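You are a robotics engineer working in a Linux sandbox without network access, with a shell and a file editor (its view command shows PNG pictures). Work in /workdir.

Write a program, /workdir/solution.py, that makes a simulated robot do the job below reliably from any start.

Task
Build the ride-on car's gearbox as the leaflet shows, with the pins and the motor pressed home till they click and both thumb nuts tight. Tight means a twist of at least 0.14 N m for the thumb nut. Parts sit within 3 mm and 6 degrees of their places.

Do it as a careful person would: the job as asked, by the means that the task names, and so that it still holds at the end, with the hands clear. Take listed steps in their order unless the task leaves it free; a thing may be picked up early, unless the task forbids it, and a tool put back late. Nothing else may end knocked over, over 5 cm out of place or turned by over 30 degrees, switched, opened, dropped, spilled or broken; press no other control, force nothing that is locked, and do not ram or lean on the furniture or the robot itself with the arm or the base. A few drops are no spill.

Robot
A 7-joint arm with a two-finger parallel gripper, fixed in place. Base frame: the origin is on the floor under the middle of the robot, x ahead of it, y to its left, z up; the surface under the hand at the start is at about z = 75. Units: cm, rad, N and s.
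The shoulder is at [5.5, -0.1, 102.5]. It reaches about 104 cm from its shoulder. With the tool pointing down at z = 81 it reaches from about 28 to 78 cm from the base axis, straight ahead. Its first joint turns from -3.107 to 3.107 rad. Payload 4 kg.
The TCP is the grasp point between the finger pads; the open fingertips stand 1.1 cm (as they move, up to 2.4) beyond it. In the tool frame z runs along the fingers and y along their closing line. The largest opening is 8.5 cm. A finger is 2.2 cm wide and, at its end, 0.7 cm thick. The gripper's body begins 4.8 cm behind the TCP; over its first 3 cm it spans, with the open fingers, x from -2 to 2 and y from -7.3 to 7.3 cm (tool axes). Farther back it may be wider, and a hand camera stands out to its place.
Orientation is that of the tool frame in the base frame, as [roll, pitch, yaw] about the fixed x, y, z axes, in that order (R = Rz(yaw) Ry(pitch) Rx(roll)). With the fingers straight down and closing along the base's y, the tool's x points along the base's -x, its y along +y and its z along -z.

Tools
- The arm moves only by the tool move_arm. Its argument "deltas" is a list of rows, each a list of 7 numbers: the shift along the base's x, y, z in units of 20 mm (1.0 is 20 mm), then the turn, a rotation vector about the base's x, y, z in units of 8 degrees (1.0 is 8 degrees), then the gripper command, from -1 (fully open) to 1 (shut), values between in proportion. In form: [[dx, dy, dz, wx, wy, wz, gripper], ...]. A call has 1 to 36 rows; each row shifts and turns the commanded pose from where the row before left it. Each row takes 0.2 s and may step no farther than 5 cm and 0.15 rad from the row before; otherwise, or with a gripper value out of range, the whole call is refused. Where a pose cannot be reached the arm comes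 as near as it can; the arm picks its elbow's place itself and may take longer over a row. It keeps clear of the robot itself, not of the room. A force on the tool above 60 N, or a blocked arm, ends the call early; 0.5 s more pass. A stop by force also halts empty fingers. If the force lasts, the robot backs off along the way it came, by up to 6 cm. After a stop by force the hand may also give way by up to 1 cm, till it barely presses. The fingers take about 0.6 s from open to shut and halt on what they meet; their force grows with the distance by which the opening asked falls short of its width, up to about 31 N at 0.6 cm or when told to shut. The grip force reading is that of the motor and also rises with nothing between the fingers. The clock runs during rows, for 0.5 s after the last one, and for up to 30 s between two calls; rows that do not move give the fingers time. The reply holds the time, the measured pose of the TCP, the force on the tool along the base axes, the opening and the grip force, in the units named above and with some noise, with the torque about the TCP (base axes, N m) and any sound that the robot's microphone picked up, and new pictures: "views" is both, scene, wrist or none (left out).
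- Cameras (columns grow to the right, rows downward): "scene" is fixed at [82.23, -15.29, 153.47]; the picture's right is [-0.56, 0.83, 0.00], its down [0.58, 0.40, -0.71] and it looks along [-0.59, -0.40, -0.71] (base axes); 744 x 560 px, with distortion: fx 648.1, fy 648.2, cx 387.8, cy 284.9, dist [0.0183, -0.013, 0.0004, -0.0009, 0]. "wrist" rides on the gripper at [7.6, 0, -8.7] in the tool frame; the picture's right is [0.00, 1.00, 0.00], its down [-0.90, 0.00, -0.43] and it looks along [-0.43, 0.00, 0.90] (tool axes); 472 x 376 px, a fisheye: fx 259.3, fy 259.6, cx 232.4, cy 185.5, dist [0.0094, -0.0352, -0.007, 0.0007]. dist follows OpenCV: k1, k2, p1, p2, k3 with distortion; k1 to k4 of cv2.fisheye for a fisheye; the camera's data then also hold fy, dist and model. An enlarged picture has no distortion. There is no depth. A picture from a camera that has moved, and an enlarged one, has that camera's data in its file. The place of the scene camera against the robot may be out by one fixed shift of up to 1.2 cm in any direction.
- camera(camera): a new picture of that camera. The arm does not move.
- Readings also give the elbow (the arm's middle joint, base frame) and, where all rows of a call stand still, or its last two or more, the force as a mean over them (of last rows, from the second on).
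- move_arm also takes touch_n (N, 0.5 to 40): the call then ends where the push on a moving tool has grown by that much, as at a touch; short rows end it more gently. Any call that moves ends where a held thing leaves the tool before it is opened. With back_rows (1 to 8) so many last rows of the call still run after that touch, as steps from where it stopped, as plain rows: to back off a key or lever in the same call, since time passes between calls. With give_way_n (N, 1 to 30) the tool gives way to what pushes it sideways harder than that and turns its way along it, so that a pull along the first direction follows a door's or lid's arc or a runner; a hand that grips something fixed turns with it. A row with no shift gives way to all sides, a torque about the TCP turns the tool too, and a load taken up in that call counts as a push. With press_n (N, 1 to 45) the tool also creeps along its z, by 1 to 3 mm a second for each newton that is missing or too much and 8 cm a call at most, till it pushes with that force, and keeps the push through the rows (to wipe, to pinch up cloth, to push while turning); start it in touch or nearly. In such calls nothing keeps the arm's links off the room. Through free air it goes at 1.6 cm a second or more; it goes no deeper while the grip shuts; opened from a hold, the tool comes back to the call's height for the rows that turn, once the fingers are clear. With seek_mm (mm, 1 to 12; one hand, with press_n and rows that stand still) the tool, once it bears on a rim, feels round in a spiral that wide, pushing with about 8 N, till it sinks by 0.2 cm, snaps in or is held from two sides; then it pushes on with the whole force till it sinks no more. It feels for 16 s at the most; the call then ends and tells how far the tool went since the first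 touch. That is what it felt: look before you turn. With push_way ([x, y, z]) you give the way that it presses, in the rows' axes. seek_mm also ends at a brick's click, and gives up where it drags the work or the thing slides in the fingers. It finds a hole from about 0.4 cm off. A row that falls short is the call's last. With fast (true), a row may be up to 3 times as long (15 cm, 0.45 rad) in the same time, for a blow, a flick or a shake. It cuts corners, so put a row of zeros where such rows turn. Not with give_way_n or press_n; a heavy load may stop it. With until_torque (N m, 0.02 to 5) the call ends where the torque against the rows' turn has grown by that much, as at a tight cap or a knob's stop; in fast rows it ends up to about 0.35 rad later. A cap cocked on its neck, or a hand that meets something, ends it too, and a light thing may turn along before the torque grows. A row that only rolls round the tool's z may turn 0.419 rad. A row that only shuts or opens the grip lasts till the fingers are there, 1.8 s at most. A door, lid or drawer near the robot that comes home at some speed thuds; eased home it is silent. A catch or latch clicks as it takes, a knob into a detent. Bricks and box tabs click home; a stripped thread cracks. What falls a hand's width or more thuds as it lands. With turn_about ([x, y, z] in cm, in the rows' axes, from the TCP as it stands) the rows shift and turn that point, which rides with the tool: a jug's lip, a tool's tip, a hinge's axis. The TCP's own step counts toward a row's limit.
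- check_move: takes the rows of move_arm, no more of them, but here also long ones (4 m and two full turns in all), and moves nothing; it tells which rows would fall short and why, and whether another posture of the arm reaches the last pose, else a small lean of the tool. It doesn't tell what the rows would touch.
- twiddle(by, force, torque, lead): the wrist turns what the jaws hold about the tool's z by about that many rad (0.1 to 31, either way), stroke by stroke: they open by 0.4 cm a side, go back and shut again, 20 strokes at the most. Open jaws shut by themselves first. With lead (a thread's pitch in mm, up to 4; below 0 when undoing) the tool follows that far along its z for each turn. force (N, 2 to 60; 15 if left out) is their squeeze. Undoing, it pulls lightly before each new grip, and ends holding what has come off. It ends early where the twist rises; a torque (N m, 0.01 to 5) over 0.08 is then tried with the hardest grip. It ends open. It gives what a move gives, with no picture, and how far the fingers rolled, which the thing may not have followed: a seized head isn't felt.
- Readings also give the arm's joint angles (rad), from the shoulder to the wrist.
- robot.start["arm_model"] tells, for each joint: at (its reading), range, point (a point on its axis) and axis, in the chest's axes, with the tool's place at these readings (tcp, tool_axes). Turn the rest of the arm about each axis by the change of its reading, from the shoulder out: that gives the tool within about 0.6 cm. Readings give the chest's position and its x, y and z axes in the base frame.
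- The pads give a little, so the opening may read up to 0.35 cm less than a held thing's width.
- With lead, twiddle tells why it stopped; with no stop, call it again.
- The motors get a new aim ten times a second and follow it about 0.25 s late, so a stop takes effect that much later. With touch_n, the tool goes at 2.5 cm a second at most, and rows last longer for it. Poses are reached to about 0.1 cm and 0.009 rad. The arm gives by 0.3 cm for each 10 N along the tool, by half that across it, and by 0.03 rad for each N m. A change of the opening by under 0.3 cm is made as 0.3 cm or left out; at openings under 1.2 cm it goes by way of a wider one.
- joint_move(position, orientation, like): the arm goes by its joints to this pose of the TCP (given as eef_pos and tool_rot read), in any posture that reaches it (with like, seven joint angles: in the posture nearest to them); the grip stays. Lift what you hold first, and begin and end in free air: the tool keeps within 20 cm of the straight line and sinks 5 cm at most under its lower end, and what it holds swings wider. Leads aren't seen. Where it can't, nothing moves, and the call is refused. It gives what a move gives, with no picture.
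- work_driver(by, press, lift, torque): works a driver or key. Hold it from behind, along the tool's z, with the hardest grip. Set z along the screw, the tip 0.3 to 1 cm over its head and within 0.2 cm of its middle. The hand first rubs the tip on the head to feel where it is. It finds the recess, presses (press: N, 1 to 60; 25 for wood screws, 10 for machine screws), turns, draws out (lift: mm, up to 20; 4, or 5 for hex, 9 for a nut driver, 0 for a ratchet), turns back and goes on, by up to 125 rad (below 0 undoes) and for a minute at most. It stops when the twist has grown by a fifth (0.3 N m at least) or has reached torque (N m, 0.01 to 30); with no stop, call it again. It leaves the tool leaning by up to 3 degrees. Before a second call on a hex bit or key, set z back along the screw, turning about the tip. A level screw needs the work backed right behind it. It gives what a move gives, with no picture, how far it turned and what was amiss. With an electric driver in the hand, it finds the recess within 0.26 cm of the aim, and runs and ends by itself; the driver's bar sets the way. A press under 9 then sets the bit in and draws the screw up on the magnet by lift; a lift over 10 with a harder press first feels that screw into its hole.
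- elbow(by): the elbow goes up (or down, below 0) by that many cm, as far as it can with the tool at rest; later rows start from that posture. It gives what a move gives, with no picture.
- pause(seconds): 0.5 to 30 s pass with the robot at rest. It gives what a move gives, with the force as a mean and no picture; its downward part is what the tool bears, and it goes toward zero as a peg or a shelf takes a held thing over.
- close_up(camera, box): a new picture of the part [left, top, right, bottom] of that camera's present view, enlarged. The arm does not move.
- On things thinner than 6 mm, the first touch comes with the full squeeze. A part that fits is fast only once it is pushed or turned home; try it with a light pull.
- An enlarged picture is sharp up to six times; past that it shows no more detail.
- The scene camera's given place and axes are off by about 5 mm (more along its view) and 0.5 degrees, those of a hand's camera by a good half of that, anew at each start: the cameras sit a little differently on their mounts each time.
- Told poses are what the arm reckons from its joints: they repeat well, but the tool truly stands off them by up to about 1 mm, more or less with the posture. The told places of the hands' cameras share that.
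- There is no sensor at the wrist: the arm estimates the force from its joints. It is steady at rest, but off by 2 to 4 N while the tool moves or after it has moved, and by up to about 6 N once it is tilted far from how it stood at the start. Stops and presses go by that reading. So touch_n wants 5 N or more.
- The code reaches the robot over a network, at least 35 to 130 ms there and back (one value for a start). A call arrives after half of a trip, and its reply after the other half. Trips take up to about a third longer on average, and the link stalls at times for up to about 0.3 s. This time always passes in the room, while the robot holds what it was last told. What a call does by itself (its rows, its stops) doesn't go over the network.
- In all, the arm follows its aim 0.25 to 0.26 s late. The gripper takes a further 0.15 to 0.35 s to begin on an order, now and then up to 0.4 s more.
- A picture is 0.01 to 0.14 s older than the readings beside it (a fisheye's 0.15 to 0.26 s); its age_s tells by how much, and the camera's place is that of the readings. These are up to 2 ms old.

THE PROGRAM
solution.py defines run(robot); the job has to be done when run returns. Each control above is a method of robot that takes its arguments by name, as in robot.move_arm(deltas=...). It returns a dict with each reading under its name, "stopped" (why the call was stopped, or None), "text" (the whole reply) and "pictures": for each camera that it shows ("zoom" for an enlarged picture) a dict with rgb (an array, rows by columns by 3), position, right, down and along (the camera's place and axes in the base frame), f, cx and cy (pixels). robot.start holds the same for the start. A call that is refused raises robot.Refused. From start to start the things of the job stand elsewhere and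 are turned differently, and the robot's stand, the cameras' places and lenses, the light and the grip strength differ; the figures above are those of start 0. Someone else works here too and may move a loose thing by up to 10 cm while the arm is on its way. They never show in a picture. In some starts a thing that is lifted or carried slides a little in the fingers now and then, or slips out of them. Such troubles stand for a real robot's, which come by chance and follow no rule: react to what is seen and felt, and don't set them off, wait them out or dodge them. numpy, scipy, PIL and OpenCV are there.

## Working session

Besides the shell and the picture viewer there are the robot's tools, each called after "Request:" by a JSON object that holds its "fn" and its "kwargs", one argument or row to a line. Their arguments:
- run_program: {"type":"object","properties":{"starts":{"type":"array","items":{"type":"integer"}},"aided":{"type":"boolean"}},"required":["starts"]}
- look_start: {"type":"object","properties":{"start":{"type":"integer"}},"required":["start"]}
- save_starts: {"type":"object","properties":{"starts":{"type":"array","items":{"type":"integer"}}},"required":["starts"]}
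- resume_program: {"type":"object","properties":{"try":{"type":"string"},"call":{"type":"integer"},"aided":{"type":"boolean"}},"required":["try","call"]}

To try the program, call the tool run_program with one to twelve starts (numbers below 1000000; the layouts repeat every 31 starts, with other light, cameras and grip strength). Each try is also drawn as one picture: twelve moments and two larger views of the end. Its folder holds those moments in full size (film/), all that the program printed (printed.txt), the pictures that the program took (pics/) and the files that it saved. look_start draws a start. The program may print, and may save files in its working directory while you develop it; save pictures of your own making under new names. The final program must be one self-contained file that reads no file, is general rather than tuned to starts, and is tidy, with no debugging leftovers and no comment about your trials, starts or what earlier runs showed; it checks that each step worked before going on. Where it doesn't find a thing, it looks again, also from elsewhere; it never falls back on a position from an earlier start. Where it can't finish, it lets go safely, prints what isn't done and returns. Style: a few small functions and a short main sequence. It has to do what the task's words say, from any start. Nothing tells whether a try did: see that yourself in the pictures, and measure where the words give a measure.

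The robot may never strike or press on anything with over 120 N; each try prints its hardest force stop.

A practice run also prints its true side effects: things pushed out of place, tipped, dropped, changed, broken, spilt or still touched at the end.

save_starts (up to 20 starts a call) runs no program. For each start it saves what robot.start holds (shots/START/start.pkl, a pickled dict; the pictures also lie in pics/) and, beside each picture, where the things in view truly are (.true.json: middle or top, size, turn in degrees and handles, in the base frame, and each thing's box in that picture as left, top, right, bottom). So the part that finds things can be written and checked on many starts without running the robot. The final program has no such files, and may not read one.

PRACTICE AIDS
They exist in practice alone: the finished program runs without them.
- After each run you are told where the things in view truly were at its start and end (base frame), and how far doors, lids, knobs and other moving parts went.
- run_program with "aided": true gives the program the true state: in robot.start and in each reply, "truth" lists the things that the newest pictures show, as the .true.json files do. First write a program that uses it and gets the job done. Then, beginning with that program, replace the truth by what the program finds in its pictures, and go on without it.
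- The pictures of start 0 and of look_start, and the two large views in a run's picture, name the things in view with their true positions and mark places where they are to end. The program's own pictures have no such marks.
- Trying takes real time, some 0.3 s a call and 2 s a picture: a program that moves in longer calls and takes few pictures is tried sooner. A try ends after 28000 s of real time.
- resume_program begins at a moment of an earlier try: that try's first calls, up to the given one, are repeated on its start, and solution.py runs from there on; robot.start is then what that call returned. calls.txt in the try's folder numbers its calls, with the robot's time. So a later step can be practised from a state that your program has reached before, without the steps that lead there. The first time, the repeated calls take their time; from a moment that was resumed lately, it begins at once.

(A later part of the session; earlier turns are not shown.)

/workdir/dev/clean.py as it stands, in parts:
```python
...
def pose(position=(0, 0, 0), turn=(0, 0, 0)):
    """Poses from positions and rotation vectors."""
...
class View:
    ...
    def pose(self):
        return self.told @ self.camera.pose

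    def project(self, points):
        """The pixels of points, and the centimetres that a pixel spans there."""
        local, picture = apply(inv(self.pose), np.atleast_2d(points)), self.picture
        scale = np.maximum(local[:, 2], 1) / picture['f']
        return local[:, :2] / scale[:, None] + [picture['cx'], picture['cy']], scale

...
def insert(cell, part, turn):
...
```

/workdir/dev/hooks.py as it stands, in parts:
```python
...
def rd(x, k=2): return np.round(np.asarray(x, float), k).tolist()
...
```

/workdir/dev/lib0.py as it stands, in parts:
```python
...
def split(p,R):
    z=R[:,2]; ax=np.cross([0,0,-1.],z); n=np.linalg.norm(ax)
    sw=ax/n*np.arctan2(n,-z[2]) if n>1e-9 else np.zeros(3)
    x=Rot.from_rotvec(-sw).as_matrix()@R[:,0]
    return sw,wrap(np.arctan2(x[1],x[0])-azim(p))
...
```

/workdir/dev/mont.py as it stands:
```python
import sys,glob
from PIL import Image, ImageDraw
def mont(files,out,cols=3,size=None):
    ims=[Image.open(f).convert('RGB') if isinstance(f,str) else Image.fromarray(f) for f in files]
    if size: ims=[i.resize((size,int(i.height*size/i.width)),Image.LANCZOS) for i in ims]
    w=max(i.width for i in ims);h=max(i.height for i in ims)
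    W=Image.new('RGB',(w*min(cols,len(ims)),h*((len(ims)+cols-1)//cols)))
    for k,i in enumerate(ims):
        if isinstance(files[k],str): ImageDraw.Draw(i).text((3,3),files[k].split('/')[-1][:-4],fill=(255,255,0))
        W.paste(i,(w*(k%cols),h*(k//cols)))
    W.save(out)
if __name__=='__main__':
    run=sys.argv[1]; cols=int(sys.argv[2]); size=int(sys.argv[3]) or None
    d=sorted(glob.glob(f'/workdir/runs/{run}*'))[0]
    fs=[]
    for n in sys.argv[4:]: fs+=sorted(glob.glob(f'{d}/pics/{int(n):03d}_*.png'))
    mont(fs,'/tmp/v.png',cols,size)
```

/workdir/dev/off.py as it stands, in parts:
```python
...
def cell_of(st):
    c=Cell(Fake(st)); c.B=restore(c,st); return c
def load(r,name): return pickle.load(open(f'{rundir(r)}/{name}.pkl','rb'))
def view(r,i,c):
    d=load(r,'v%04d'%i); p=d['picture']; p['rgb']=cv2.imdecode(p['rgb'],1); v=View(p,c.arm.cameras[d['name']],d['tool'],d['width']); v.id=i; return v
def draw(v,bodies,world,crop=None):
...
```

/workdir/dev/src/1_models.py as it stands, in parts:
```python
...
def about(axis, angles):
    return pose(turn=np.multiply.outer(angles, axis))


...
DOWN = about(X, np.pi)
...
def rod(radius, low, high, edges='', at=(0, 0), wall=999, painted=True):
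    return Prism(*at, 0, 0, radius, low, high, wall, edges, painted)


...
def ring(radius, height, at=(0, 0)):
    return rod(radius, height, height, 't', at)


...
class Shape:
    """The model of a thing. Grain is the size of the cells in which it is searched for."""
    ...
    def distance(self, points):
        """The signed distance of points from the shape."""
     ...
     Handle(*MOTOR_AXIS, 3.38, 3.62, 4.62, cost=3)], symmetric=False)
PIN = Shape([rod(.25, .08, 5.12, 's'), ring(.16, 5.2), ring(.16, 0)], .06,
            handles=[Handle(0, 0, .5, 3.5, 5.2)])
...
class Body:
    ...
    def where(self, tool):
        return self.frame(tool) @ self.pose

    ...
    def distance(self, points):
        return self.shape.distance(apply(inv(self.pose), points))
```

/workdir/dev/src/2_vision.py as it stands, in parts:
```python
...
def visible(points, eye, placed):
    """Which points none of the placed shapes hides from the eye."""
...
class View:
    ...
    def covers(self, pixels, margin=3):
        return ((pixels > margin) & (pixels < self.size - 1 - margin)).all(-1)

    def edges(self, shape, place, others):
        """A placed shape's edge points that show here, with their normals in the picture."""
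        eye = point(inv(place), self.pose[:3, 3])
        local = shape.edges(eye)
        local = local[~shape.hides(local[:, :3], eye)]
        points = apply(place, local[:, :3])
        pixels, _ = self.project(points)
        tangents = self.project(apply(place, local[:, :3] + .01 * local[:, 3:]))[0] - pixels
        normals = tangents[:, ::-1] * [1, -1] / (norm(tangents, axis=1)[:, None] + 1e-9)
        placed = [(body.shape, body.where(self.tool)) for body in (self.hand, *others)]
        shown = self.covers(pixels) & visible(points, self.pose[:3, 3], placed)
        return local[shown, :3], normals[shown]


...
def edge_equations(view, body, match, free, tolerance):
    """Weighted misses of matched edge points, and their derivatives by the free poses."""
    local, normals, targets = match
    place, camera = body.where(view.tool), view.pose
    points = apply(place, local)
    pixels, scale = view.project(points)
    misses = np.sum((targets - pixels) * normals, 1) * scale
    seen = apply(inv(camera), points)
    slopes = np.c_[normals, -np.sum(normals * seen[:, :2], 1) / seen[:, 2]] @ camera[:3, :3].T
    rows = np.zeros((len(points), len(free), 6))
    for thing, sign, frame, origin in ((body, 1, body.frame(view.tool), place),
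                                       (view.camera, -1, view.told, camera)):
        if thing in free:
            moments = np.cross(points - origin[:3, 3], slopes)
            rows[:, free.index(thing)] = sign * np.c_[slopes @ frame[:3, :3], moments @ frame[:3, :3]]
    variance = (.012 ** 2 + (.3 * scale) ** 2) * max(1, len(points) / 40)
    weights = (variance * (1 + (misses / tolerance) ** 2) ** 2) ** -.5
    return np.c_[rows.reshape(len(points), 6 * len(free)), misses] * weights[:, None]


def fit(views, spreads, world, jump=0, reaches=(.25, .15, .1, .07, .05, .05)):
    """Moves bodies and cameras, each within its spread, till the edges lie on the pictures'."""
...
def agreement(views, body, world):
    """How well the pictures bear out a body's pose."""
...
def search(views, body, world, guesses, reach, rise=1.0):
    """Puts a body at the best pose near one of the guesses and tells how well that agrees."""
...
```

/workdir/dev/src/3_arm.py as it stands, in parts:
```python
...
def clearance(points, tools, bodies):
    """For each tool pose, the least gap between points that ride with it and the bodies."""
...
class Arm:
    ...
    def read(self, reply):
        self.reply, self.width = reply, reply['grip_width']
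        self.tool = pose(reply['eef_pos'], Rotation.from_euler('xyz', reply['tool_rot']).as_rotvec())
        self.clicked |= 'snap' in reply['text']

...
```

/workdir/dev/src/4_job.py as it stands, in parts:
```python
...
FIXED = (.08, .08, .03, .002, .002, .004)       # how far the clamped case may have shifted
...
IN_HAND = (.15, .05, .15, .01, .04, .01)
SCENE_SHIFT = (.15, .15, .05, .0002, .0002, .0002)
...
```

```bash
cd /workdir && cat dev/hooks.py dev/build.py dev/off.py; ls; ls runs* tries* 2>/dev/null | head -30
```

```text
# ================= dev hooks =================
import os, sys, time, pickle, functools, traceback
DEV = dict(calls=0, n=0, cell=None, truth={}, depth=0)
def rd(x, k=2): return np.round(np.asarray(x, float), k).tolist()
def log(*a):
    c = DEV['cell']; print('%6.0f #%d' % (c.arm.reply['clock'] if c else 0, DEV['calls']), ' ' * DEV['depth'], *a, file=DEV['log'], flush=True)
class Rec:
    def __init__(s, r): s.r = r; s.start = r.start; s.Refused = r.Refused
    def __getattr__(s, n):
        def f(**k):
            DEV['calls'] += 1
            try: r = getattr(s.r, n)(**k)
            except s.Refused as e: log('REFUSED', n, e); raise
            if 'truth' in r:
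                for t in r['truth']: DEV['truth'].setdefault(t['name'], []).append(t)
            if n != 'close_up':
                ex = [l for l in r['text'].split('\n') if l and not l.startswith(("joints allow", 'clock', 'eef_pos', 'tool_rot', 'force:', 'wrist_torque', 'grip_width', 'grasp_force', 'joint ang', 'elbow', 'chest', 'mean force'))]
                print('%6.0f #%d' % (r['clock'], DEV['calls']), n, len(k.get('deltas', [])), r['eef_pos'], 'F', r['force'], 'w', r['grip_width'], 'q', rd(r['joint angles'], 1), ex, file=DEV['raw'], flush=True)
                for l in ex:
                    if 'as much as was ask' not in l and 'strokes' not in l: log('!', l[:230])
            return r
        return f
def state(cell):
    return dict(bodies={b.name: (None if b.pose is None else b.pose.copy(), b.held) for b in [cell.board, cell.fittings, cell.case, cell.leaflet] + cell.parts},
                cams={n: (c.pose.copy(), c.wood.copy()) for n, c in cell.arm.cameras.items()}, todo=[p.name for p in cell.to_do], aim=cell.arm.aim, opening=cell.arm.opening, lenses={n: {**l, 'rgb': np.zeros(l['rgb'].shape[:2] + (0,))} for n, l in cell.arm.lenses.items()}, reply={k: v for k, v in cell.arm.reply.items() if k != 'pictures'})
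def restore(cell, st):
    B = {b.name: b for b in [cell.board, cell.fittings, cell.case, cell.leaflet] + cell.parts}
    for n, (p, h) in st['bodies'].items():
        B[n].pose, B[n].held = p, h
        if h: cell.arm.load = B[n]
    for n, (p, w) in st['cams'].items(): cell.arm.cameras[n].pose, cell.arm.cameras[n].wood = p, w
    cell.to_do = [B[n] for n in st['todo']]; cell.arm.aim = st['aim']; cell.arm.opening = st['opening']; cell.arm.lenses = st['lenses']
    return B
def save(name, obj):
    pickle.dump(obj, open(name + '.pkl', 'wb'))
_zoom = Arm.zoom
def zoom(self, name, target, half):
    vs = _zoom(self, name, target, half)
    for v in vs:
        v.id = DEV['calls']; p = dict(v.picture); p['rgb'] = cv2.imencode('.png', p['rgb'])[1]
        save('v%04d' % v.id, dict(picture=p, name=name, tool=self.tool, width=self.width))
    return vs
Arm.zoom = zoom
def local(b):
    c = DEV['cell']
    if b.pose is None: return 'None'
    if b.held: return 'hand %s ax %s' % (rd(b.pose[:3, 3]), rd(b.pose[:3, 2], 3))
    T = b.pose if b is c.case or c.case.pose is None else inv(c.case.pose) @ b.pose
    return '%s t%.1f y%.1f' % (rd(T[:3, 3]), np.degrees(tilt(T)), np.degrees(heading_of(T[:, 0] if not b.shape.symmetric or b.seat is None else T[:, 2])))
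_fit = fit
def fit(views, spreads, world, **k):
    c = DEV['cell']
    if DEV.get('insearch') or c is None: return _fit(views, spreads, world, **k)
    before = state(c); old = {t: t.pose for t in spreads}; _fit(views, spreads, world, **k); DEV['n'] += 1
    nm = lambda t: t.name if isinstance(t, Body) else [n for n, x in c.arm.cameras.items() if x is t][0]
    save('f%03d' % DEV['n'], dict(kind='fit', views=[v.id for v in views], spreads={nm(t): s for t, s in spreads.items()}, k=k, before=before, after=state(c)))
    log('fit%d' % DEV['n'], [v.id for v in views], ' | '.join('%s d%s r%.1f' % (nm(t), rd(difference(old[t], t.pose)[:3]), np.degrees(norm(difference(old[t], t.pose)[3:]))) + (' a%s' % rd([agreement([v], t, world) for v in views]) if isinstance(t, Body) and t.seat else '') for t in spreads))
_search = search
def search(views, body, world, guesses, reach, rise=1.0):
    c = DEV['cell']; before = state(c); DEV['insearch'] = 1; t = time.time()
    try: s = _search(views, body, world, guesses, reach, rise)
    finally: DEV['insearch'] = 0
    DEV['n'] += 1
    save('f%03d' % DEV['n'], dict(kind='search', views=[v.id for v in views], body=body.name, guesses=guesses, reach=reach, rise=rise, before=before, after=state(c), score=s))
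    log('search%d' % DEV['n'], body.name, [v.id for v in views], 'score %.2f' % s, local(body), '%.1fs' % (time.time() - t))
    return s
def traced(name, show=None):
    f = globals()[name]
    def g(*a, **k):
        t = time.time()
        try: r = f(*a, **k)
        except Setback as e: log(name, 'SETBACK', e); raise
        if show: log(name, show(r, *a))
        return r
    globals()[name] = g
def gtxt(r, cell, part):
    T = part.pose @ r.tool
    return '%s cost %.2f lean %.0f slant %.0f w %.1f at %s twist %.0f' % (part.name, r.cost, np.degrees(np.pi - tilt(r.tool)), np.degrees(np.pi - tilt(T)), r.width, rd(r.tool[:3, 3]), np.degrees(posture(T)[6]))
traced('choose_grasp', gtxt)
traced('lower', lambda r, arm, part, d, s: '%.2f of %.2f off %s F %s' % (r, d, rd((part.where(arm.tool)[:3, 3] - mouth_of(part))[:2]), arm.reply['force']))
traced('press', lambda r, arm, s: 'clicked %s lag %.2f F %s depth %s' % (arm.clicked, arm.tool[2, 3] - arm.aim[2, 3], arm.reply['force'], arm.load and rd(depth_of(arm.load, arm.tool))))
traced('check', lambda r, c, p: '%s left %.2f off %s' % (local(p), p.seat.travel - depth_of(p, None), rd((p.pose[:3, 3] - mouth_of(p))[:2])))
traced('pick', lambda r, c, p: 'w %.2f %s' % (c.arm.width, local(p)))
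traced('set_down', lambda r, c, p: local(p))
traced('measure_case', lambda r, c: '%s %s he %s' % (r, local(c.case), rd(difference(np.eye(4), c.arm.cameras['wrist'].pose), 3)))
traced('survey', lambda r, c, v: '; '.join(p.name + ' ' + local(p) for p in c.to_do if p.shape.colour))
traced('attempt', lambda r, c, p: '%s %s' % (p.name, 'HOME' if r else 'not home'))
_install = install
def install(cell, part):
    save('s_%s' % part.name.replace(' ', ''), state(cell)); log('=====', part.name)
    if part.name == OPT.get('stop'): raise Setback('dev stop')
    _install(cell, part)
_Cell = Cell
def Cell(robot):
    if OPT.get('resume'): robot.start = {**robot.start, 'pictures': {}}
    DEV['cell'] = _Cell(robot); return DEV['cell']
_prepare = prepare
def prepare(cell):
    if OPT.get('resume'): restore(cell, pickle.load(open(OPT['resume'], 'rb')))
    else: _prepare(cell)
_run = run
def run(robot):
    DEV['log'] = open('log.txt', 'w'); DEV['raw'] = open('raw.txt', 'w'); t = time.time()
    try: _run(Rec(robot))
    except Exception: log(traceback.format_exc()); raise
    finally: log('end, real %.0f s' % (time.time() - t), 'TODO', [p.name for p in DEV['cell'].to_do]); save('s_end', state(DEV['cell']))
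import sys,glob
src=''.join(open(f).read() for f in sorted(glob.glob('/workdir/dev/src/*.py')))
open('/workdir/dev/clean.py','w').write(src)
opt=dict(a.split('=') for a in sys.argv[1:] if '=' in a)
if 'final' not in sys.argv: src+='\nOPT = %r\n'%opt+open('/workdir/dev/hooks.py').read()+(open('/workdir/dev/'+opt['extra']).read() if 'extra' in opt else '')
open('/workdir/solution.py','w').write(src); compile(src,'s','exec')
"offline helpers"
import sys,glob,pickle,os,time,numpy as np,cv2
os.system('cat /workdir/dev/src/*.py > /workdir/dev/clean.py')
sys.path[:0]=['/workdir/dev','/workdir']
from clean import *
import clean
from mont import mont
_h=open('/workdir/dev/hooks.py').read(); exec(_h[_h.index('def state'):_h.index('def save')])
def rd(x,k=2): return np.round(np.asarray(x,float),k).tolist()
def rundir(r): return sorted(glob.glob(f'/workdir/runs/{r}'+('' if 'start' in r else '*')))[0]
class Fake:
    def __init__(s,st): s.start={**st['reply'],'pictures':st['lenses']}
def cell_of(st):
    c=Cell(Fake(st)); c.B=restore(c,st); return c
def load(r,name): return pickle.load(open(f'{rundir(r)}/{name}.pkl','rb'))
def view(r,i,c):
    d=load(r,'v%04d'%i); p=d['picture']; p['rgb']=cv2.imdecode(p['rgb'],1); v=View(p,c.arm.cameras[d['name']],d['tool'],d['width']); v.id=i; return v
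def draw(v,bodies,world,crop=None):
    im=v.picture['rgb'].copy()
    for b,col in zip(bodies,[(255,0,255),(0,255,255),(255,255,0)]*9):
        if b.pose is None: continue
        T=b.where(v.tool); l,n=v.edges(b.shape,T,[w for w in world if w is not b])
        for p in v.project(apply(T,l))[0] if len(l) else []: cv2.circle(im,tuple(np.round(p*16).astype(int)),11,col,-1,cv2.LINE_AA,4)
    if crop:
        (u,),(s,)=v.project(point(bodies[0].where(v.tool),bodies[0].shape.centre)); h=int(crop/s); im=cv2.getRectSubPix(im,(2*h,2*h),tuple(map(float,u))); im=cv2.resize(im,(472,472))
    h,w=im.shape[:2]
    return im if w==472 else cv2.resize(im[:,(w-h)//2:(w+h)//2],(472,472),interpolation=cv2.INTER_AREA)
def show(r,n,when='after',crop=None):
    f=load(r,'f%03d'%n); c=cell_of(f[when]); bs=[c.B[k] for k in (f['spreads'] if f['kind']=='fit' else [f['body']]) if k in c.B]
    return [draw(view(r,i,c),bs,c.world,crop) for i in f['views']]
if __name__=='__main__':
    ims=[]; 
    for a in sys.argv[3:]:
        if 'start' in a: r=a
        else: ims+=show(r,int(a))
    mont(ims,'/tmp/v.png',int(sys.argv[1]),int(sys.argv[2]) or None)
dev
pics
runs
shots
solution.py
start0
tools_list.py
runs:
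002_start1
004_start0
005_start0
006_start13
006_start14
006_start19
006_start8
007_start14
008_start14
009_start14
010_start0
010_start14
011_start107
011_start14
011_start45
011_start76
012_start14
```

```bash
cd /workdir/runs/012_start14 && cut -c1-260 log.txt | sed -n 38,80p; echo; cut -c1-330 raw.txt | sed -n 9,45p
```

```text
    55 #21  search36 motor [17, 15] score 0.49 [2.99, 2.63, 1.43] t81.2 y-89.2 7.8s
    55 #21  search37 motor [19, 17] score 0.45 [42.23, -18.45, -0.25] t92.1 y-178.0 3.0s
    55 #21  search38 motor [15, 17] score 0.75 [-4.4, 2.6, 3.52] t80.7 y-91.1 8.2s
    55 #21  survey output gear [27.89, 12.1, 0.69] t172.1 y112.1; blue gear [-1.47, -10.61, -0.42] t4.6 y172.6; orange gear [32.2, -2.3, 0.01] t2.8 y116.7; green gear [14.95, 11.85, 0.12] t1.9 y158.0; cover [-15.29, 13.77, -0.04] t1.1 y170.9; thumb nut 1 [-3.1
    55 #21  ===== pin 1
    94 #25  search39 pin 1 [23, 25] score 1.39 [-16.29, -6.47, 0.02] t3.3 y46.1 1.9s
    94 #25  fit40 [23, 25] pin 1 d[0.0, 0.0, 0.0] r0.0 a[1.06, 1.64]
    94 #25  choose_grasp pin 1 cost 0.03 lean 0 slant 3 w 0.5 at [-0.0, 0.0, 5.89] twist 44
   103 #27  fit41 [27] pin 1 d[-0.03, -0.23, -0.02] r2.4 a[1.45]
   111 #30  pick w 0.47 hand [0.07, -0.0, 5.88] ax [0.0, 0.0, -1.0]
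   115 #32  fit42 [32] case d[0.01, 0.03, 0.04] r0.1
   115 #33  fit43 [33] pin 1 d[-0.36, -0.07, -0.29] r7.3 a[1.6]
   118 #36  fit44 [32, 35, 36] pin 1 d[-0.06, 0.04, -0.09] r1.5 a[0.0, 1.47, 1.59] | case d[-0.04, -0.02, -0.04] r0.2 | scene d[-0.06, -0.0, -0.0] r0.0
   126 #42  lower -0.43 of 0.50 off [0.19, -0.19] F [-0.2, 2.3, -0.4]
   128 #45  fit45 [32, 44, 45] pin 1 d[-0.32, -0.06, -0.1] r5.0 a[0.0, 1.29, 1.42] | case d[0.03, -0.01, 0.05] r0.1 | scene d[-0.06, -0.07, 0.02] r0.0
   139 #54  lower -0.50 of 0.50 off [0.06, -0.03] F [0.8, 3.5, -1.9]
   140 #57  fit46 [32, 56, 57] pin 1 d[-0.13, 0.03, -0.04] r1.9 a[0.0, 1.49, 1.28] | case d[-0.03, 0.02, -0.04] r0.2 | scene d[0.04, 0.09, -0.02] r0.0
   150 #65  lower -0.45 of 0.50 off [0.15, -0.19] F [1.9, 2.2, -0.1]
   151 #68  fit47 [32, 67, 68] pin 1 d[-0.19, 0.02, -0.04] r2.0 a[0.0, 1.57, 1.24] | case d[-0.0, -0.0, 0.02] r0.4 | scene d[-0.01, 0.08, -0.02] r0.0
   161 #75  lower -0.42 of 0.50 off [0.26, -0.24] F [1.0, 1.9, 0.0]
   162 #78  fit48 [32, 77, 78] pin 1 d[0.2, -0.0, -0.14] r1.0 a[0.0, 1.41, 1.39] | case d[0.1, 0.01, 0.09] r0.2 | scene d[0.02, -0.13, 0.01] r0.0
   173 #87  lower -0.57 of 0.50 off [-0.06, 0.09] F [-0.6, 2.0, -0.2]
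   174 #90  fit49 [32, 89, 90] pin 1 d[0.29, -0.01, 0.06] r2.2 a[0.0, 1.31, 1.23] | case d[-0.0, 0.01, -0.02] r0.2 | scene d[0.01, -0.04, -0.01] r0.0
   185 #99  lower -0.55 of 0.50 off [0.03, -0.11] F [-0.6, 1.1, -1.3]
   186 #102  fit50 [32, 101, 102] pin 1 d[-0.01, -0.02, 0.01] r1.3 a[0.0, 1.27, 1.14] | case d[-0.06, -0.03, -0.03] r0.3 | scene d[0.0, 0.05, 0.04] r0.0
   196 #110  lower -0.54 of 0.50 off [0.07, 0.05] F [2.2, 2.8, -3.1]
   197 #113  fit51 [32, 112, 113] pin 1 d[0.06, 0.04, 0.03] r0.8 a[0.0, 1.37, 1.3] | case d[0.01, -0.01, 0.0] r0.4 | scene d[0.01, 0.0, -0.03] r0.0
   208 #122  lower -0.49 of 0.50 off [-0.03, -0.06] F [1.0, 1.9, -0.8]
   209 #125  fit52 [32, 124, 125] pin 1 d[-0.22, -0.01, -0.02] r2.3 a[0.0, 1.45, 1.2] | case d[-0.0, -0.02, 0.09] r0.5 | scene d[-0.05, 0.0, -0.01] r0.0
   221 #134  lower -0.33 of 0.50 off [0.26, -0.19] F [-0.2, 3.4, -0.8]
   222 #137  fit53 [32, 136, 137] pin 1 d[-0.13, 0.01, -0.08] r2.4 a[0.0, 1.45, 1.37] | case d[0.04, -0.01, 0.05] r0.2 | scene d[0.03, 0.01, -0.02] r0.0
   229 #142  lower -0.41 of 0.50 off [-0.2, 0.2] F [2.3, 0.2, -2.0]
   230 #145  fit54 [32, 144, 145] pin 1 d[0.02, -0.0, -0.01] r0.5 a[0.0, 1.48, 1.37] | case d[-0.02, 0.03, -0.06] r0.4 | scene d[-0.01, -0.03, 0.01] r0.0
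   239 #152  lower -0.35 of 0.50 off [0.18, -0.29] F [-0.1, 2.1, -1.9]
   240 #155  fit55 [32, 154, 155] pin 1 d[-0.35, -0.0, -0.14] r4.6 a[0.0, 1.24, 1.48] | case d[-0.02, -0.03, -0.02] r0.3 | scene d[-0.0, 0.01, 0.01] r0.0
   252 #164  lower -0.49 of 0.50 off [0.02, 0.09] F [0.9, 3.3, -1.7]
   253 #167  fit56 [32, 166, 167] pin 1 d[0.4, -0.01, 0.06] r3.1 a[0.0, 1.38, 0.81] | case d[0.03, 0.05, 0.0] r0.5 | scene d[0.05, -0.01, -0.0] r0.0
   264 #176  lower -0.44 of 0.50 off [-0.06, -0.08] F [1.1, 2.1, -1.5]
   265 #177  attempt SETBACK it does not go in
   271 #178  set_down SETBACK the arm did not get there
   277 #182  ! heard: snap
   280 #183  set_down [20.92, 1.99, 1.58] t8.8 y94.5
   286 #187  search57 pin 1 [185, 187] score 1.53 [20.59, 1.4, 2.82] t116.3 y93.4 2.6s

    52 #16 move_arm 13 [19.15, -42.08, 108.35] F [0.7, 0.4, -2.8] w 8.51 q [-1.2, 0.2, 0.1, 1.6, -0.0, 1.2, 0.0] []
    55 #18 move_arm 13 [-0.31, -41.8, 108.38] F [0.7, 0.8, -0.7] w 8.51 q [-1.4, 0.1, 0.4, 1.6, -0.1, 1.2, 0.1] []
    92 #22 move_arm 27 [47.31, -31.66, 91.26] F [0.8, 2.5, -0.7] w 8.51 q [-0.7, 0.5, -0.1, 1.7, 0.1, 0.8, -0.2] []
    94 #24 move_arm 9 [40.48, -38.99, 91.24] F [2.9, 4.9, -1.6] w 8.51 q [-1.0, 0.5, -0.2, 1.7, 0.1, 0.8, 0.0] []
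   103 #26 move_arm 13 [47.76, -39.46, 86.3] F [-0.6, 1.3, -0.3] w 1.77 q [-1.0, 0.8, -0.3, 1.3, 0.2, 1.1, 0.6] []
   107 #28 move_arm 15 [47.92, -39.28, 82.28] F [0.9, 2.2, -0.9] w 1.77 q [-0.9, 0.8, -0.3, 1.3, 0.2, 1.0, 0.6] []
   109 #29 move_arm 3 [47.92, -39.28, 82.28] F [0.8, 2.2, -0.9] w 0.47 q [-0.9, 0.8, -0.3, 1.3, 0.2, 1.0, 0.6] []
   111 #30 move_arm 6 [47.93, -39.27, 85.3] F [-0.7, 3.6, -0.7] w 0.47 q [-0.9, 0.8, -0.3, 1.3, 0.2, 1.0, 0.6] []
   115 #31 move_arm 16 [36.52, -45.45, 90.71] F [1.5, 2.8, -1.5] w 0.47 q [-1.1, 0.7, -0.1, 1.3, 0.1, 1.1, 0.1] []
   118 #34 move_arm 9 [37.25, -46.29, 84.11] F [-1.3, 3.1, 5.0] w 0.47 q [-1.0, 0.9, -0.1, 1.2, 0.1, 1.2, 0.1] []
   120 #37 move_arm 4 [37.11, -46.15, 83.61] F [-0.5, 3.3, 6.6] w 0.47 q [-1.0, 0.9, -0.1, 1.2, 0.1, 1.2, 0.1] []
   121 #38 move_arm 2 [37.12, -46.15, 83.61] F [-0.5, 3.3, 6.7] w 0.47 q [-1.0, 0.9, -0.1, 1.2, 0.1, 1.2, 0.1] []
   122 #39 move_arm 2 [37.14, -46.17, 83.61] F [-1.8, 4.3, 6.7] w 0.47 q [-1.0, 0.9, -0.1, 1.2, 0.1, 1.2, 0.1] []
   123 #40 move_arm 2 [37.14, -46.17, 83.61] F [-1.8, 4.2, 6.8] w 0.47 q [-1.0, 0.9, -0.1, 1.2, 0.1, 1.2, 0.1] []
   124 #41 move_arm 2 [37.15, -46.18, 83.61] F [-2.0, 4.6, 6.7] w 0.47 q [-1.0, 0.9, -0.1, 1.2, 0.1, 1.2, 0.1] []
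   126 #42 move_arm 9 [37.34, -46.33, 83.47] F [-0.2, 2.3, -0.4] w 0.47 q [-1.0, 0.9, -0.1, 1.2, 0.1, 1.1, 0.1] ["stopped in row 9: the force on the tool changed by as much as was asked; the commanded pose now lies on the row's line, as far along as the tool got"]
   128 #43 move_arm 2 [37.34, -46.36, 83.67] F [1.2, 1.9, -1.9] w 0.47 q [-1.0, 0.9, -0.1, 1.2, 0.1, 1.1, 0.1] []
   130 #46 move_arm 4 [37.11, -46.08, 83.57] F [-0.8, 4.5, 4.3] w 0.47 q [-1.0, 0.8, -0.1, 1.4, 0.1, 1.0, 0.1] []
   131 #47 move_arm 2 [37.1, -46.09, 83.57] F [-0.5, 4.5, 4.1] w 0.47 q [-1.0, 0.8, -0.1, 1.4, 0.1, 1.0, 0.1] []
   132 #48 move_arm 2 [37.1, -46.09, 83.57] F [-0.4, 4.5, 4.0] w 0.47 q [-1.0, 0.8, -0.1, 1.4, 0.1, 1.0, 0.1] []
   133 #49 move_arm 2 [37.08, -46.09, 83.57] F [1.6, 4.9, 3.8] w 0.47 q [-1.0, 0.8, -0.1, 1.4, 0.1, 1.0, 0.1] []
   134 #50 move_arm 2 [37.07, -46.09, 83.57] F [1.5, 4.8, 3.6] w 0.47 q [-1.0, 0.8, -0.1, 1.4, 0.1, 1.0, 0.1] []
   135 #51 move_arm 2 [37.07, -46.09, 83.57] F [1.6, 4.8, 3.7] w 0.47 q [-1.0, 0.8, -0.1, 1.4, 0.1, 1.0, 0.1] []
   136 #52 move_arm 2 [37.07, -46.09, 83.57] F [1.6, 4.8, 3.7] w 0.47 q [-1.0, 0.8, -0.1, 1.4, 0.1, 1.0, 0.1] []
   137 #53 move_arm 2 [37.06, -46.11, 83.57] F [2.4, 5.9, 3.8] w 0.47 q [-1.1, 0.8, -0.1, 1.4, 0.1, 1.0, 0.1] []
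   139 #54 move_arm 9 [37.06, -46.17, 83.54] F [0.8, 3.5, -1.9] w 0.47 q [-1.1, 0.8, -0.1, 1.4, 0.1, 1.0, 0.1] ["stopped in row 5: the force on the tool changed by as much as was asked; the commanded pose now lies on the row's line, as far along as the tool got"]
   140 #55 move_arm 2 [36.98, -46.17, 83.59] F [3.4, 4.1, -3.5] w 0.47 q [-1.1, 0.8, -0.1, 1.4, 0.1, 1.0, 0.1] []
   142 #58 move_arm 4 [36.94, -46.06, 83.57] F [2.1, 6.5, 5.9] w 0.47 q [-1.0, 0.8, -0.1, 1.4, 0.1, 1.0, 0.1] []
   143 #59 move_arm 2 [36.94, -46.06, 83.57] F [2.4, 6.5, 5.8] w 0.47 q [-1.0, 0.8, -0.1, 1.4, 0.1, 1.0, 0.1] []
   144 #60 move_arm 2 [36.97, -46.06, 83.56] F [0.8, 6.4, 6.7] w 0.47 q [-1.0, 0.8, -0.1, 1.4, 0.1, 1.0, 0.1] []
   145 #61 move_arm 2 [36.98, -46.07, 83.56] F [0.8, 6.4, 6.6] w 0.47 q [-1.0, 0.8, -0.1, 1.4, 0.1, 1.0, 0.1] []
   146 #62 move_arm 2 [36.98, -46.07, 83.56] F [0.8, 6.3, 6.7] w 0.47 q [-1.0, 0.8, -0.1, 1.4, 0.1, 1.0, 0.1] []
   147 #63 move_arm 2 [36.99, -46.07, 83.56] F [0.4, 6.5, 6.7] w 0.47 q [-1.0, 0.8, -0.1, 1.4, 0.1, 1.0, 0.1] []
   148 #64 move_arm 2 [37.01, -46.07, 83.53] F [0.5, 6.4, 6.6] w 0.47 q [-1.0, 0.8, -0.1, 1.4, 0.1, 1.0, 0.1] []
   150 #65 move_arm 9 [37.18, -46.22, 83.44] F [1.9, 2.2, -0.1] w 0.47 q [-1.0, 0.8, -0.1, 1.4, 0.1, 0.9, 0.1] ["stopped in row 7: the force on the tool changed by as much as was asked; the commanded pose now lies on the row's line, as far along as the tool got"]
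   151 #66 move_arm 2 [37.07, -46.14, 83.61] F [2.4, 3.1, -1.6] w 0.47 q [-1.0, 0.8, -0.1, 1.4, 0.1, 0.9, 0.1] []
   153 #69 move_arm 3 [36.94, -46.03, 83.51] F [0.8, 3.5, 4.8] w 0.47 q [-1.1, 0.8, -0.1, 1.5, 0.1, 0.9, 0.1] []
```

```bash
cd /workdir && python3 dev/off.py 4 400 012_start14 39 40 41 42 43 44 && echo ok
```

```text
ok
```

View /tmp/v.png

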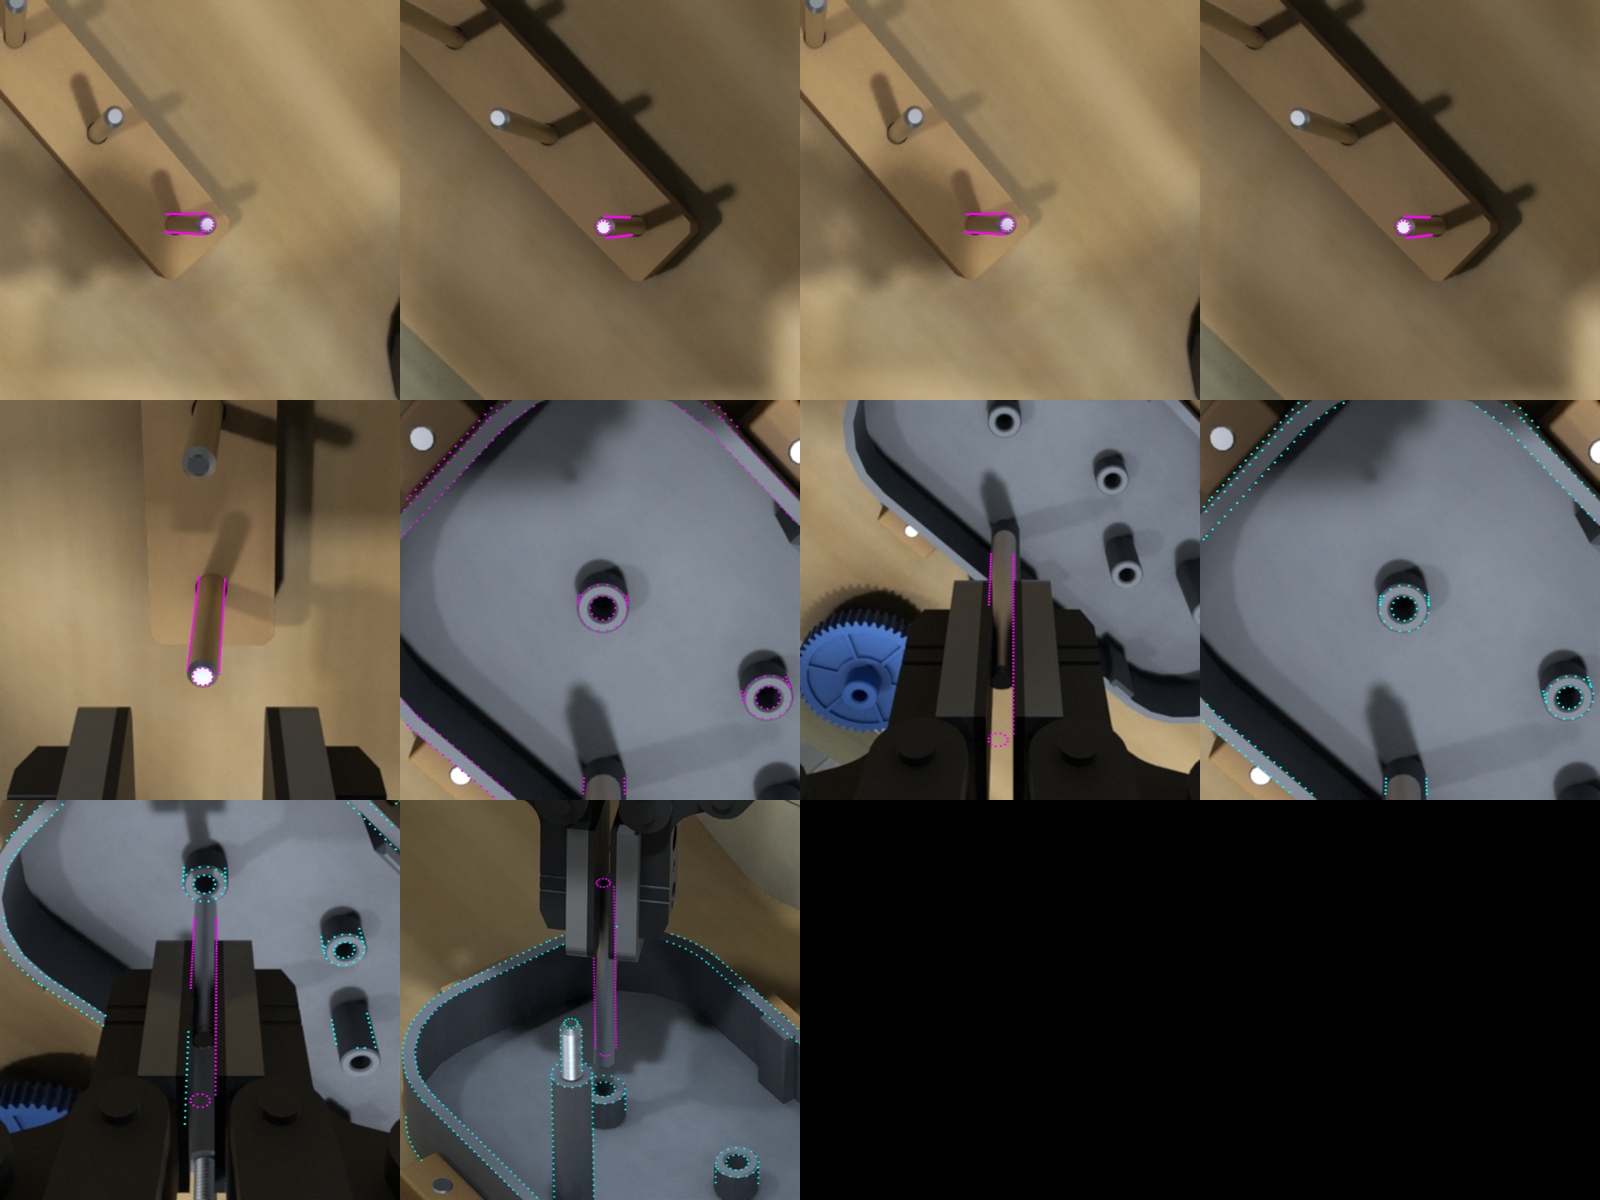

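```bash
cd /workdir && cat tools_list.py; ls shots/14 shots/14/pics; python3 - <<'E'
import json,pickle,numpy as np
d=json.load(open('shots/14/pics/000_scene.true.json'))
print(type(d), list(d)[:10] if isinstance(d,dict) else '')
for t in (d if isinstance(d,list) else d.get('things',[])): print(json.dumps(t)[:330])
for s in range(20):
    st=pickle.load(open(f'shots/{s}/start.pkl','rb')); p=st['pictures']['scene']
    print(s,np.round(p['position'],0),np.round(p['along'],2),round(p['f']), np.round(st['eef_pos'],0))
E
```

```text
import json,pickle,numpy as np,sys
def things(s):
    T=json.load(open(f'/workdir/shots/{s}/pics/000_scene.true.json'))['things']
    T+=[t for t in json.load(open(f'/workdir/shots/{s}/pics/000_wrist.true.json'))['things'] if not any(t.get('centre')==u.get('centre') for u in T)]
    return T
def frame(T):
    P=[t for t in T if 'pin' in t['name']]
    a=np.radians(P[0]['yaw']);R=np.array([[np.cos(a),-np.sin(a)],[np.sin(a),np.cos(a)]])
    c=np.mean([p['centre'][:2] for p in P],0)-R@[-21.2,-6.2]
    return c,a,R
if __name__=='__main__':
  for s in map(int,sys.argv[1:]):
    d=pickle.load(open(f'/workdir/shots/{s}/start.pkl','rb'))
    T=things(s);c,a,R=frame(T)
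    sh=np.array(d['arm_model']['point'][0][:2])
    o=[]
    for t in T:
        if 'yaw' not in t or any(k in t['name'] for k in('board','case','plant')): continue
        p=R.T@(np.array(t['centre'][:2])-c); r=np.linalg.norm(t['centre'][:2]-sh)
        if t['tilt']>3 or r>68 or r<32 or t['centre'][2]<76.9 or 'leaf' in t['name']:
            o.append('%s(%.1f,%.1f,%.1f) t%d r%d'%(t['name'].replace('gearbox ','').replace(' gear','').replace('thumb ','').replace('drive ','').replace('steel ',''),*p,t['centre'][2],t['tilt'],r))
    print(s,sh,np.round(c,1),round(np.degrees(a)),'base@',np.round(R.T@(sh-c)),'|','; '.join(o))
shots/14:
pics
start.pkl

shots/14/pics:
000_scene.json
000_scene.png
000_scene.true.json
000_wrist.json
000_wrist.png
000_wrist.true.json
<class 'dict'> ['time_s', 'things']
{"name": "output gear", "centre": [4.0, -57.6, 77.4], "size": [6.7, 6.7, 2.0], "yaw": 93.0, "tilt": 0, "foot_top_z": [76.4, 78.4], "box": [575, 397, 631, 444]}
{"name": "blue gear", "centre": [33.4, -34.9, 77.7], "size": [4.9, 4.9, 2.6], "yaw": 148.0, "tilt": 0, "foot_top_z": [76.4, 79.0], "box": [317, 343, 354, 373]}
{"name": "orange gear", "centre": [-0.3, -43.3, 77.7], "size": [4.3, 4.3, 2.6], "yaw": 63.0, "tilt": 0, "foot_top_z": [76.4, 79.0], "box": [532, 478, 573, 516]}
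{"name": "green gear", "centre": [17.0, -57.4, 77.6], "size": [3.7, 3.7, 2.4], "yaw": -75.0, "tilt": 0, "foot_top_z": [76.4, 78.8], "box": [517, 345, 546, 369]}
{"name": "gearbox cover", "centre": [47.2, -59.3, 78.8], "size": [18.0, 8.8, 4.9], "yaw": -9.0, "tilt": 0, "foot_top_z": [76.4, 81.3], "box": [372, 208, 456, 289]}
{"name": "steel pin", "centre": [58.2, -39.3, 79.0], "size": [0.5, 0.5, 5.2], "yaw": 180.0, "tilt": 0, "foot_top_z": [76.4, 81.6], "box": [274, 241, 279, 260]}
{"name": "steel pin", "centre": [54.8, -39.3, 79.0], "size": [0.5, 0.5, 5.2], "yaw": 180.0, "tilt": 0, "foot_top_z": [76.4, 81.6], "box": [284, 251, 289, 270]}
{"name": "steel pin", "centre": [51.4, -39.3, 79.0], "size": [0.5, 0.5, 5.2], "yaw": 180.0, "tilt": 0, "foot_top_z": [76.4, 81.6], "box": [295, 261, 300, 281]}
{"name": "steel pin", "centre": [48.0, -39.3, 79.0], "size": [0.5, 0.5, 5.2], "yaw": 180.0, "tilt": 0, "foot_top_z": [76.4, 81.6], "box": [306, 272, 311, 292]}
{"name": "thumb nut", "centre": [63.8, -43.4, 77.0], "size": [2.2, 2.2, 1.3], "yaw": -102.0, "tilt": 0, "foot_top_z": [76.4, 77.7], "box": [277, 232, 290, 244]}
{"name": "thumb nut", "centre": [34.6, -54.0, 77.0], "size": [2.2, 2.2, 1.3], "yaw": -15.0, "tilt": 0, "foot_top_z": [76.4, 77.7], "box": [427, 297, 441, 310]}
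{"name": "drive motor", "centre": [11.4, -37.9, 79.7], "size": [2.8, 2.8, 6.7], "yaw": 108.0, "tilt": 0, "foot_top_z": [76.4, 83.1], "box": [440, 416, 466, 461]}
{"name": "gearbox case", "centre": [31.9, -45.5, 79.9], "size": [18.0, 8.8, 7.1], "yaw": 180.0, "tilt": 0, "foot_top_z": [76.4, 83.5], "box": [350, 290, 455, 383]}
{"name": "gearbox job board", "centre": [32.0, -45.5, 77.1], "size": [66.0, 28.0, 4.2], "yaw": 180.0, "tilt": 0, "foot_top_z": [75.0, 79.2], "box": [219, 209, 643, 570]}
0 [ 82. -15. 153.] [-0.59 -0.4  -0.71] 648 [ 12. -46. 104.]
1 [ 71.  50. 150.] [-0.32 -0.65 -0.69] 645 [ 27. -37. 105.]
2 [ 68.  64. 177.] [-0.14 -0.71 -0.69] 777 [ 24. -39. 109.]
3 [ 90.  52. 145.] [-0.33 -0.71 -0.62] 720 [ 45.  -9. 109.]
4 [-26. -54. 145.] [ 0.72  0.31 -0.62] 676 [ 43. -33. 106.]
5 [ 84.  36. 150.] [-0.3  -0.64 -0.7 ] 635 [ 27. -37. 105.]
6 [ 82.  40. 151.] [-0.21 -0.71 -0.67] 678 [ 28. -38. 107.]
7 [ 59.  69. 141.] [-0.17 -0.78 -0.6 ] 709 [ 44.  -1. 110.]
8 [ 93.  57. 139.] [-0.39 -0.72 -0.58] 688 [ 46.   1. 110.]
9 [ 74.  57. 190.] [-0.14 -0.62 -0.77] 777 [ 41.  19. 108.]
10 [ 69.  60. 139.] [-0.2  -0.78 -0.59] 777 [ 47.   8. 107.]
11 [109.   1. 183.] [-0.58 -0.34 -0.74] 777 [ 11. -47. 104.]
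12 [ 71.  92. 152.] [-0.22 -0.83 -0.52] 777 [ 24. -39. 105.]
13 [ -7. -43. 155.] [ 0.68  0.19 -0.71] 730 [ 47.   6. 106.]
14 [-26.  -3. 147.] [ 0.62 -0.44 -0.65] 672 [ 43. -20. 106.]
15 [ 87.  -1. 152.] [-0.61 -0.38 -0.7 ] 693 [ 33. -32. 104.]
16 [-22. -24. 137.] [ 0.84 -0.04 -0.54] 777 [ 29. -36. 109.]
17 [-25. -43. 139.] [ 0.8   0.17 -0.58] 683 [ 45.  -9. 106.]
18 [113.  18. 157.] [-0.68 -0.46 -0.57] 777 [ -6. -46. 103.]
19 [-19. -40. 138.] [ 0.79  0.2  -0.58] 702 [ 33. -32. 110.]
```

```bash
cd /workdir && cat dev/mont.py && python3 - <<'E'
import sys; sys.path.insert(0,'dev')
from off import *
r='012_start14'; c=cell_of(load(r,'f042')['after']); ims=[]
for i in (27,33,35,36,44,45):
    v=view(r,i,c); im=v.picture['rgb']
    if i==27: p=c.B['case'].pose@np.r_[-16.1,-6.2,4.5,1]
    else: p=v.tool@np.r_[0,0,5,1]
    (u,),(s,)=v.project(p[:3]); h=int(1.8/s); print(i,s)
    ims.append(cv2.resize(np.uint8(255*(cv2.getRectSubPix(im,(2*h,2*h),tuple(map(float,u)))/255)**.7),(472,472),interpolation=cv2.INTER_CUBIC))
mont(ims,'/tmp/v.png',3,440)
E
```

```text
import sys,glob
from PIL import Image, ImageDraw
def mont(files,out,cols=3,size=None):
    ims=[Image.open(f).convert('RGB') if isinstance(f,str) else Image.fromarray(f) for f in files]
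    if size: ims=[i.resize((size,int(i.height*size/i.width)),Image.LANCZOS) for i in ims]
    w=max(i.width for i in ims);h=max(i.height for i in ims)
    W=Image.new('RGB',(w*min(cols,len(ims)),h*((len(ims)+cols-1)//cols)))
    for k,i in enumerate(ims):
        if isinstance(files[k],str): ImageDraw.Draw(i).text((3,3),files[k].split('/')[-1][:-4],fill=(255,255,0))
        W.paste(i,(w*(k%cols),h*(k//cols)))
    W.save(out)
if __name__=='__main__':
    run=sys.argv[1]; cols=int(sys.argv[2]); size=int(sys.argv[3]) or None
    d=sorted(glob.glob(f'/workdir/runs/{run}*'))[0]
    fs=[]
    for n in sys.argv[4:]: fs+=sorted(glob.glob(f'{d}/pics/{int(n):03d}_*.png'))
    mont(fs,'/tmp/v.png',cols,size)
27 0.013783985575976637
33 0.0183110860312678
35 0.018389500598049214
36 0.017126207125012706
44 0.018426182277457747
45 0.016940274811900937
```

View /tmp/v.png

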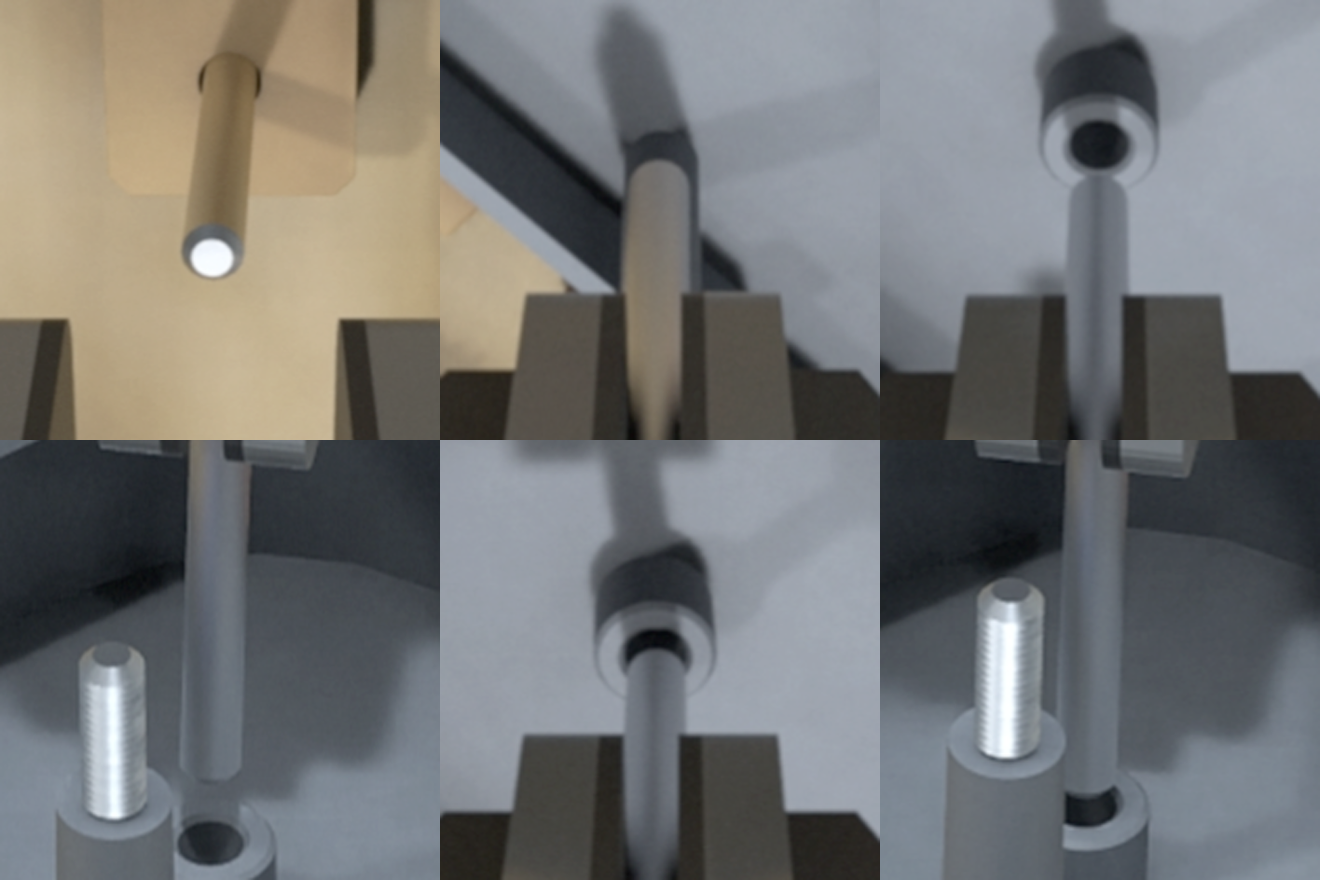

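```bash
cd /workdir && python3 - <<'E'
import re
def sub(f,a,b):
    s=open(f).read(); assert s.count(a)==1,(f,a,s.count(a)); open(f,'w').write(s.replace(a,b))
V='dev/src/2_vision.py'; M='dev/src/1_models.py'
sub(V,"variance = (.012 ** 2 + (.3 * scale) ** 2) * max(1, len(points) / 40)","variance = (.015 ** 2 + (.3 * scale) ** 2) * max(1, len(points) / 12)")
sub(V,"""        shown = self.covers(pixels) & visible(points, self.pose[:3, 3], placed)
""","""        shown = (self.covers(pixels) & visible(points, self.pose[:3, 3], placed)
                 & (self.hand.distance(points) > .07))
""")
sub(M,"PIN = Shape([rod(.25, .08, 5.12, 's'), ring(.16, 5.2), ring(.16, 0)], .06,","PIN = Shape([rod(.25, .1, 5.1, 'tbs'), ring(.15, 5.2), ring(.15, 0)], .06,")
E
cat > dev/sub.py <<'E'
V='/workdir/dev/src/2_vision.py'; M='/workdir/dev/src/1_models.py'; A='/workdir/dev/src/3_arm.py'; J='/workdir/dev/src/4_job.py'; H='/workdir/dev/hooks.py'
def sub(f,a,b):
    s=open(f).read(); assert s.count(a)==1,(f,a,s.count(a)); open(f,'w').write(s.replace(a,b))
def func(f,name,new):
    "replace a top-level def/class (or an indented method if new starts with spaces)"
    import re
    s=open(f).read(); ind=re.match(' *',new).group()
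    m=re.search(r'^%s(def|class) %s\b.*?(?=^ {0,%d}[^\s)]|\Z)'%(ind,name,len(ind)),s[:],re.S|re.M) 
    i=m.start(); rest=s[i:].split('\n'); n=1
    while n<len(rest) and (not rest[n].strip() or rest[n].startswith(ind+' ')): n+=1
    while not rest[n-1].strip(): n-=1
    tail='\n'.join(rest[n:])
    s=s[:i]+(new.rstrip('\n')+'\n'+tail if new.strip() else tail.lstrip('\n')); open(f,'w').write(s)
E
python3 - <<'E'
import sys; sys.path.insert(0,'/workdir/dev')
from off import *
r='012_start14'; ims=[]
for vs in ((35,36),(44,45),(56,57)):
    c=cell_of(load(r,'f042')['after']); pin=c.B['pin 1']
    V=[view(r,i,c) for i in vs]; tool=V[0].tool
    # true-ish prior: pin upright in rack at grasp
    g=load(r,'f041')['after']; T=c.case.pose@pose((-16.1,-6.2,0))
    pin.pose=pose((0.05,0,5.88))@about(Y,0)@DOWN
    fit(V[1:],{c.case:(.001,)*6,V[1].camera:SCENE_SHIFT},c.world)
    fit(V,{pin:IN_HAND,c.case:FIXED,V[1].camera:SCENE_SHIFT},c.world)
    print(vs,rd(pin.pose[:3,3]),rd(pin.pose[:3,2],3),'tip',rd((inv(c.case.pose)@pin.where(tool))[:3,3]),rd([agreement([v],pin,c.world) for v in V]),'case',rd(c.case.pose[:3,3]), 'gap',clearance(V[0].hand.shape.skin,tool[None],[c.case]), rd(tool[:3,2],3))
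    ims+=[draw(v,[pin,c.case],c.world) for v in V]
mont(ims,'/tmp/v.png',4,400)
E
```

```text
(35, 36) [-0.11, -0.03, 5.91] [0.031, 0.006, -1.0] tip [-4.83, 0.11, 1.82] [1.04, 1.04] case [31.84, -45.54, 76.44] gap [3.] [-0.09, 0.09, -0.992]
(44, 45) [-0.12, -0.04, 5.94] [0.041, 0.013, -0.999] tip [-5.02, 0.3, 1.33] [0.84, 0.82] case [31.87, -45.52, 76.43] gap [3.] [-0.066, 0.069, -0.995]
(56, 57) [0.12, -0.03, 5.92] [0.015, 0.005, -1.0] tip [-5.26, 0.56, 1.22] [0.68, 0.33] case [31.84, -45.53, 76.45] gap [3.] [0.001, 0.021, -1.0]
```

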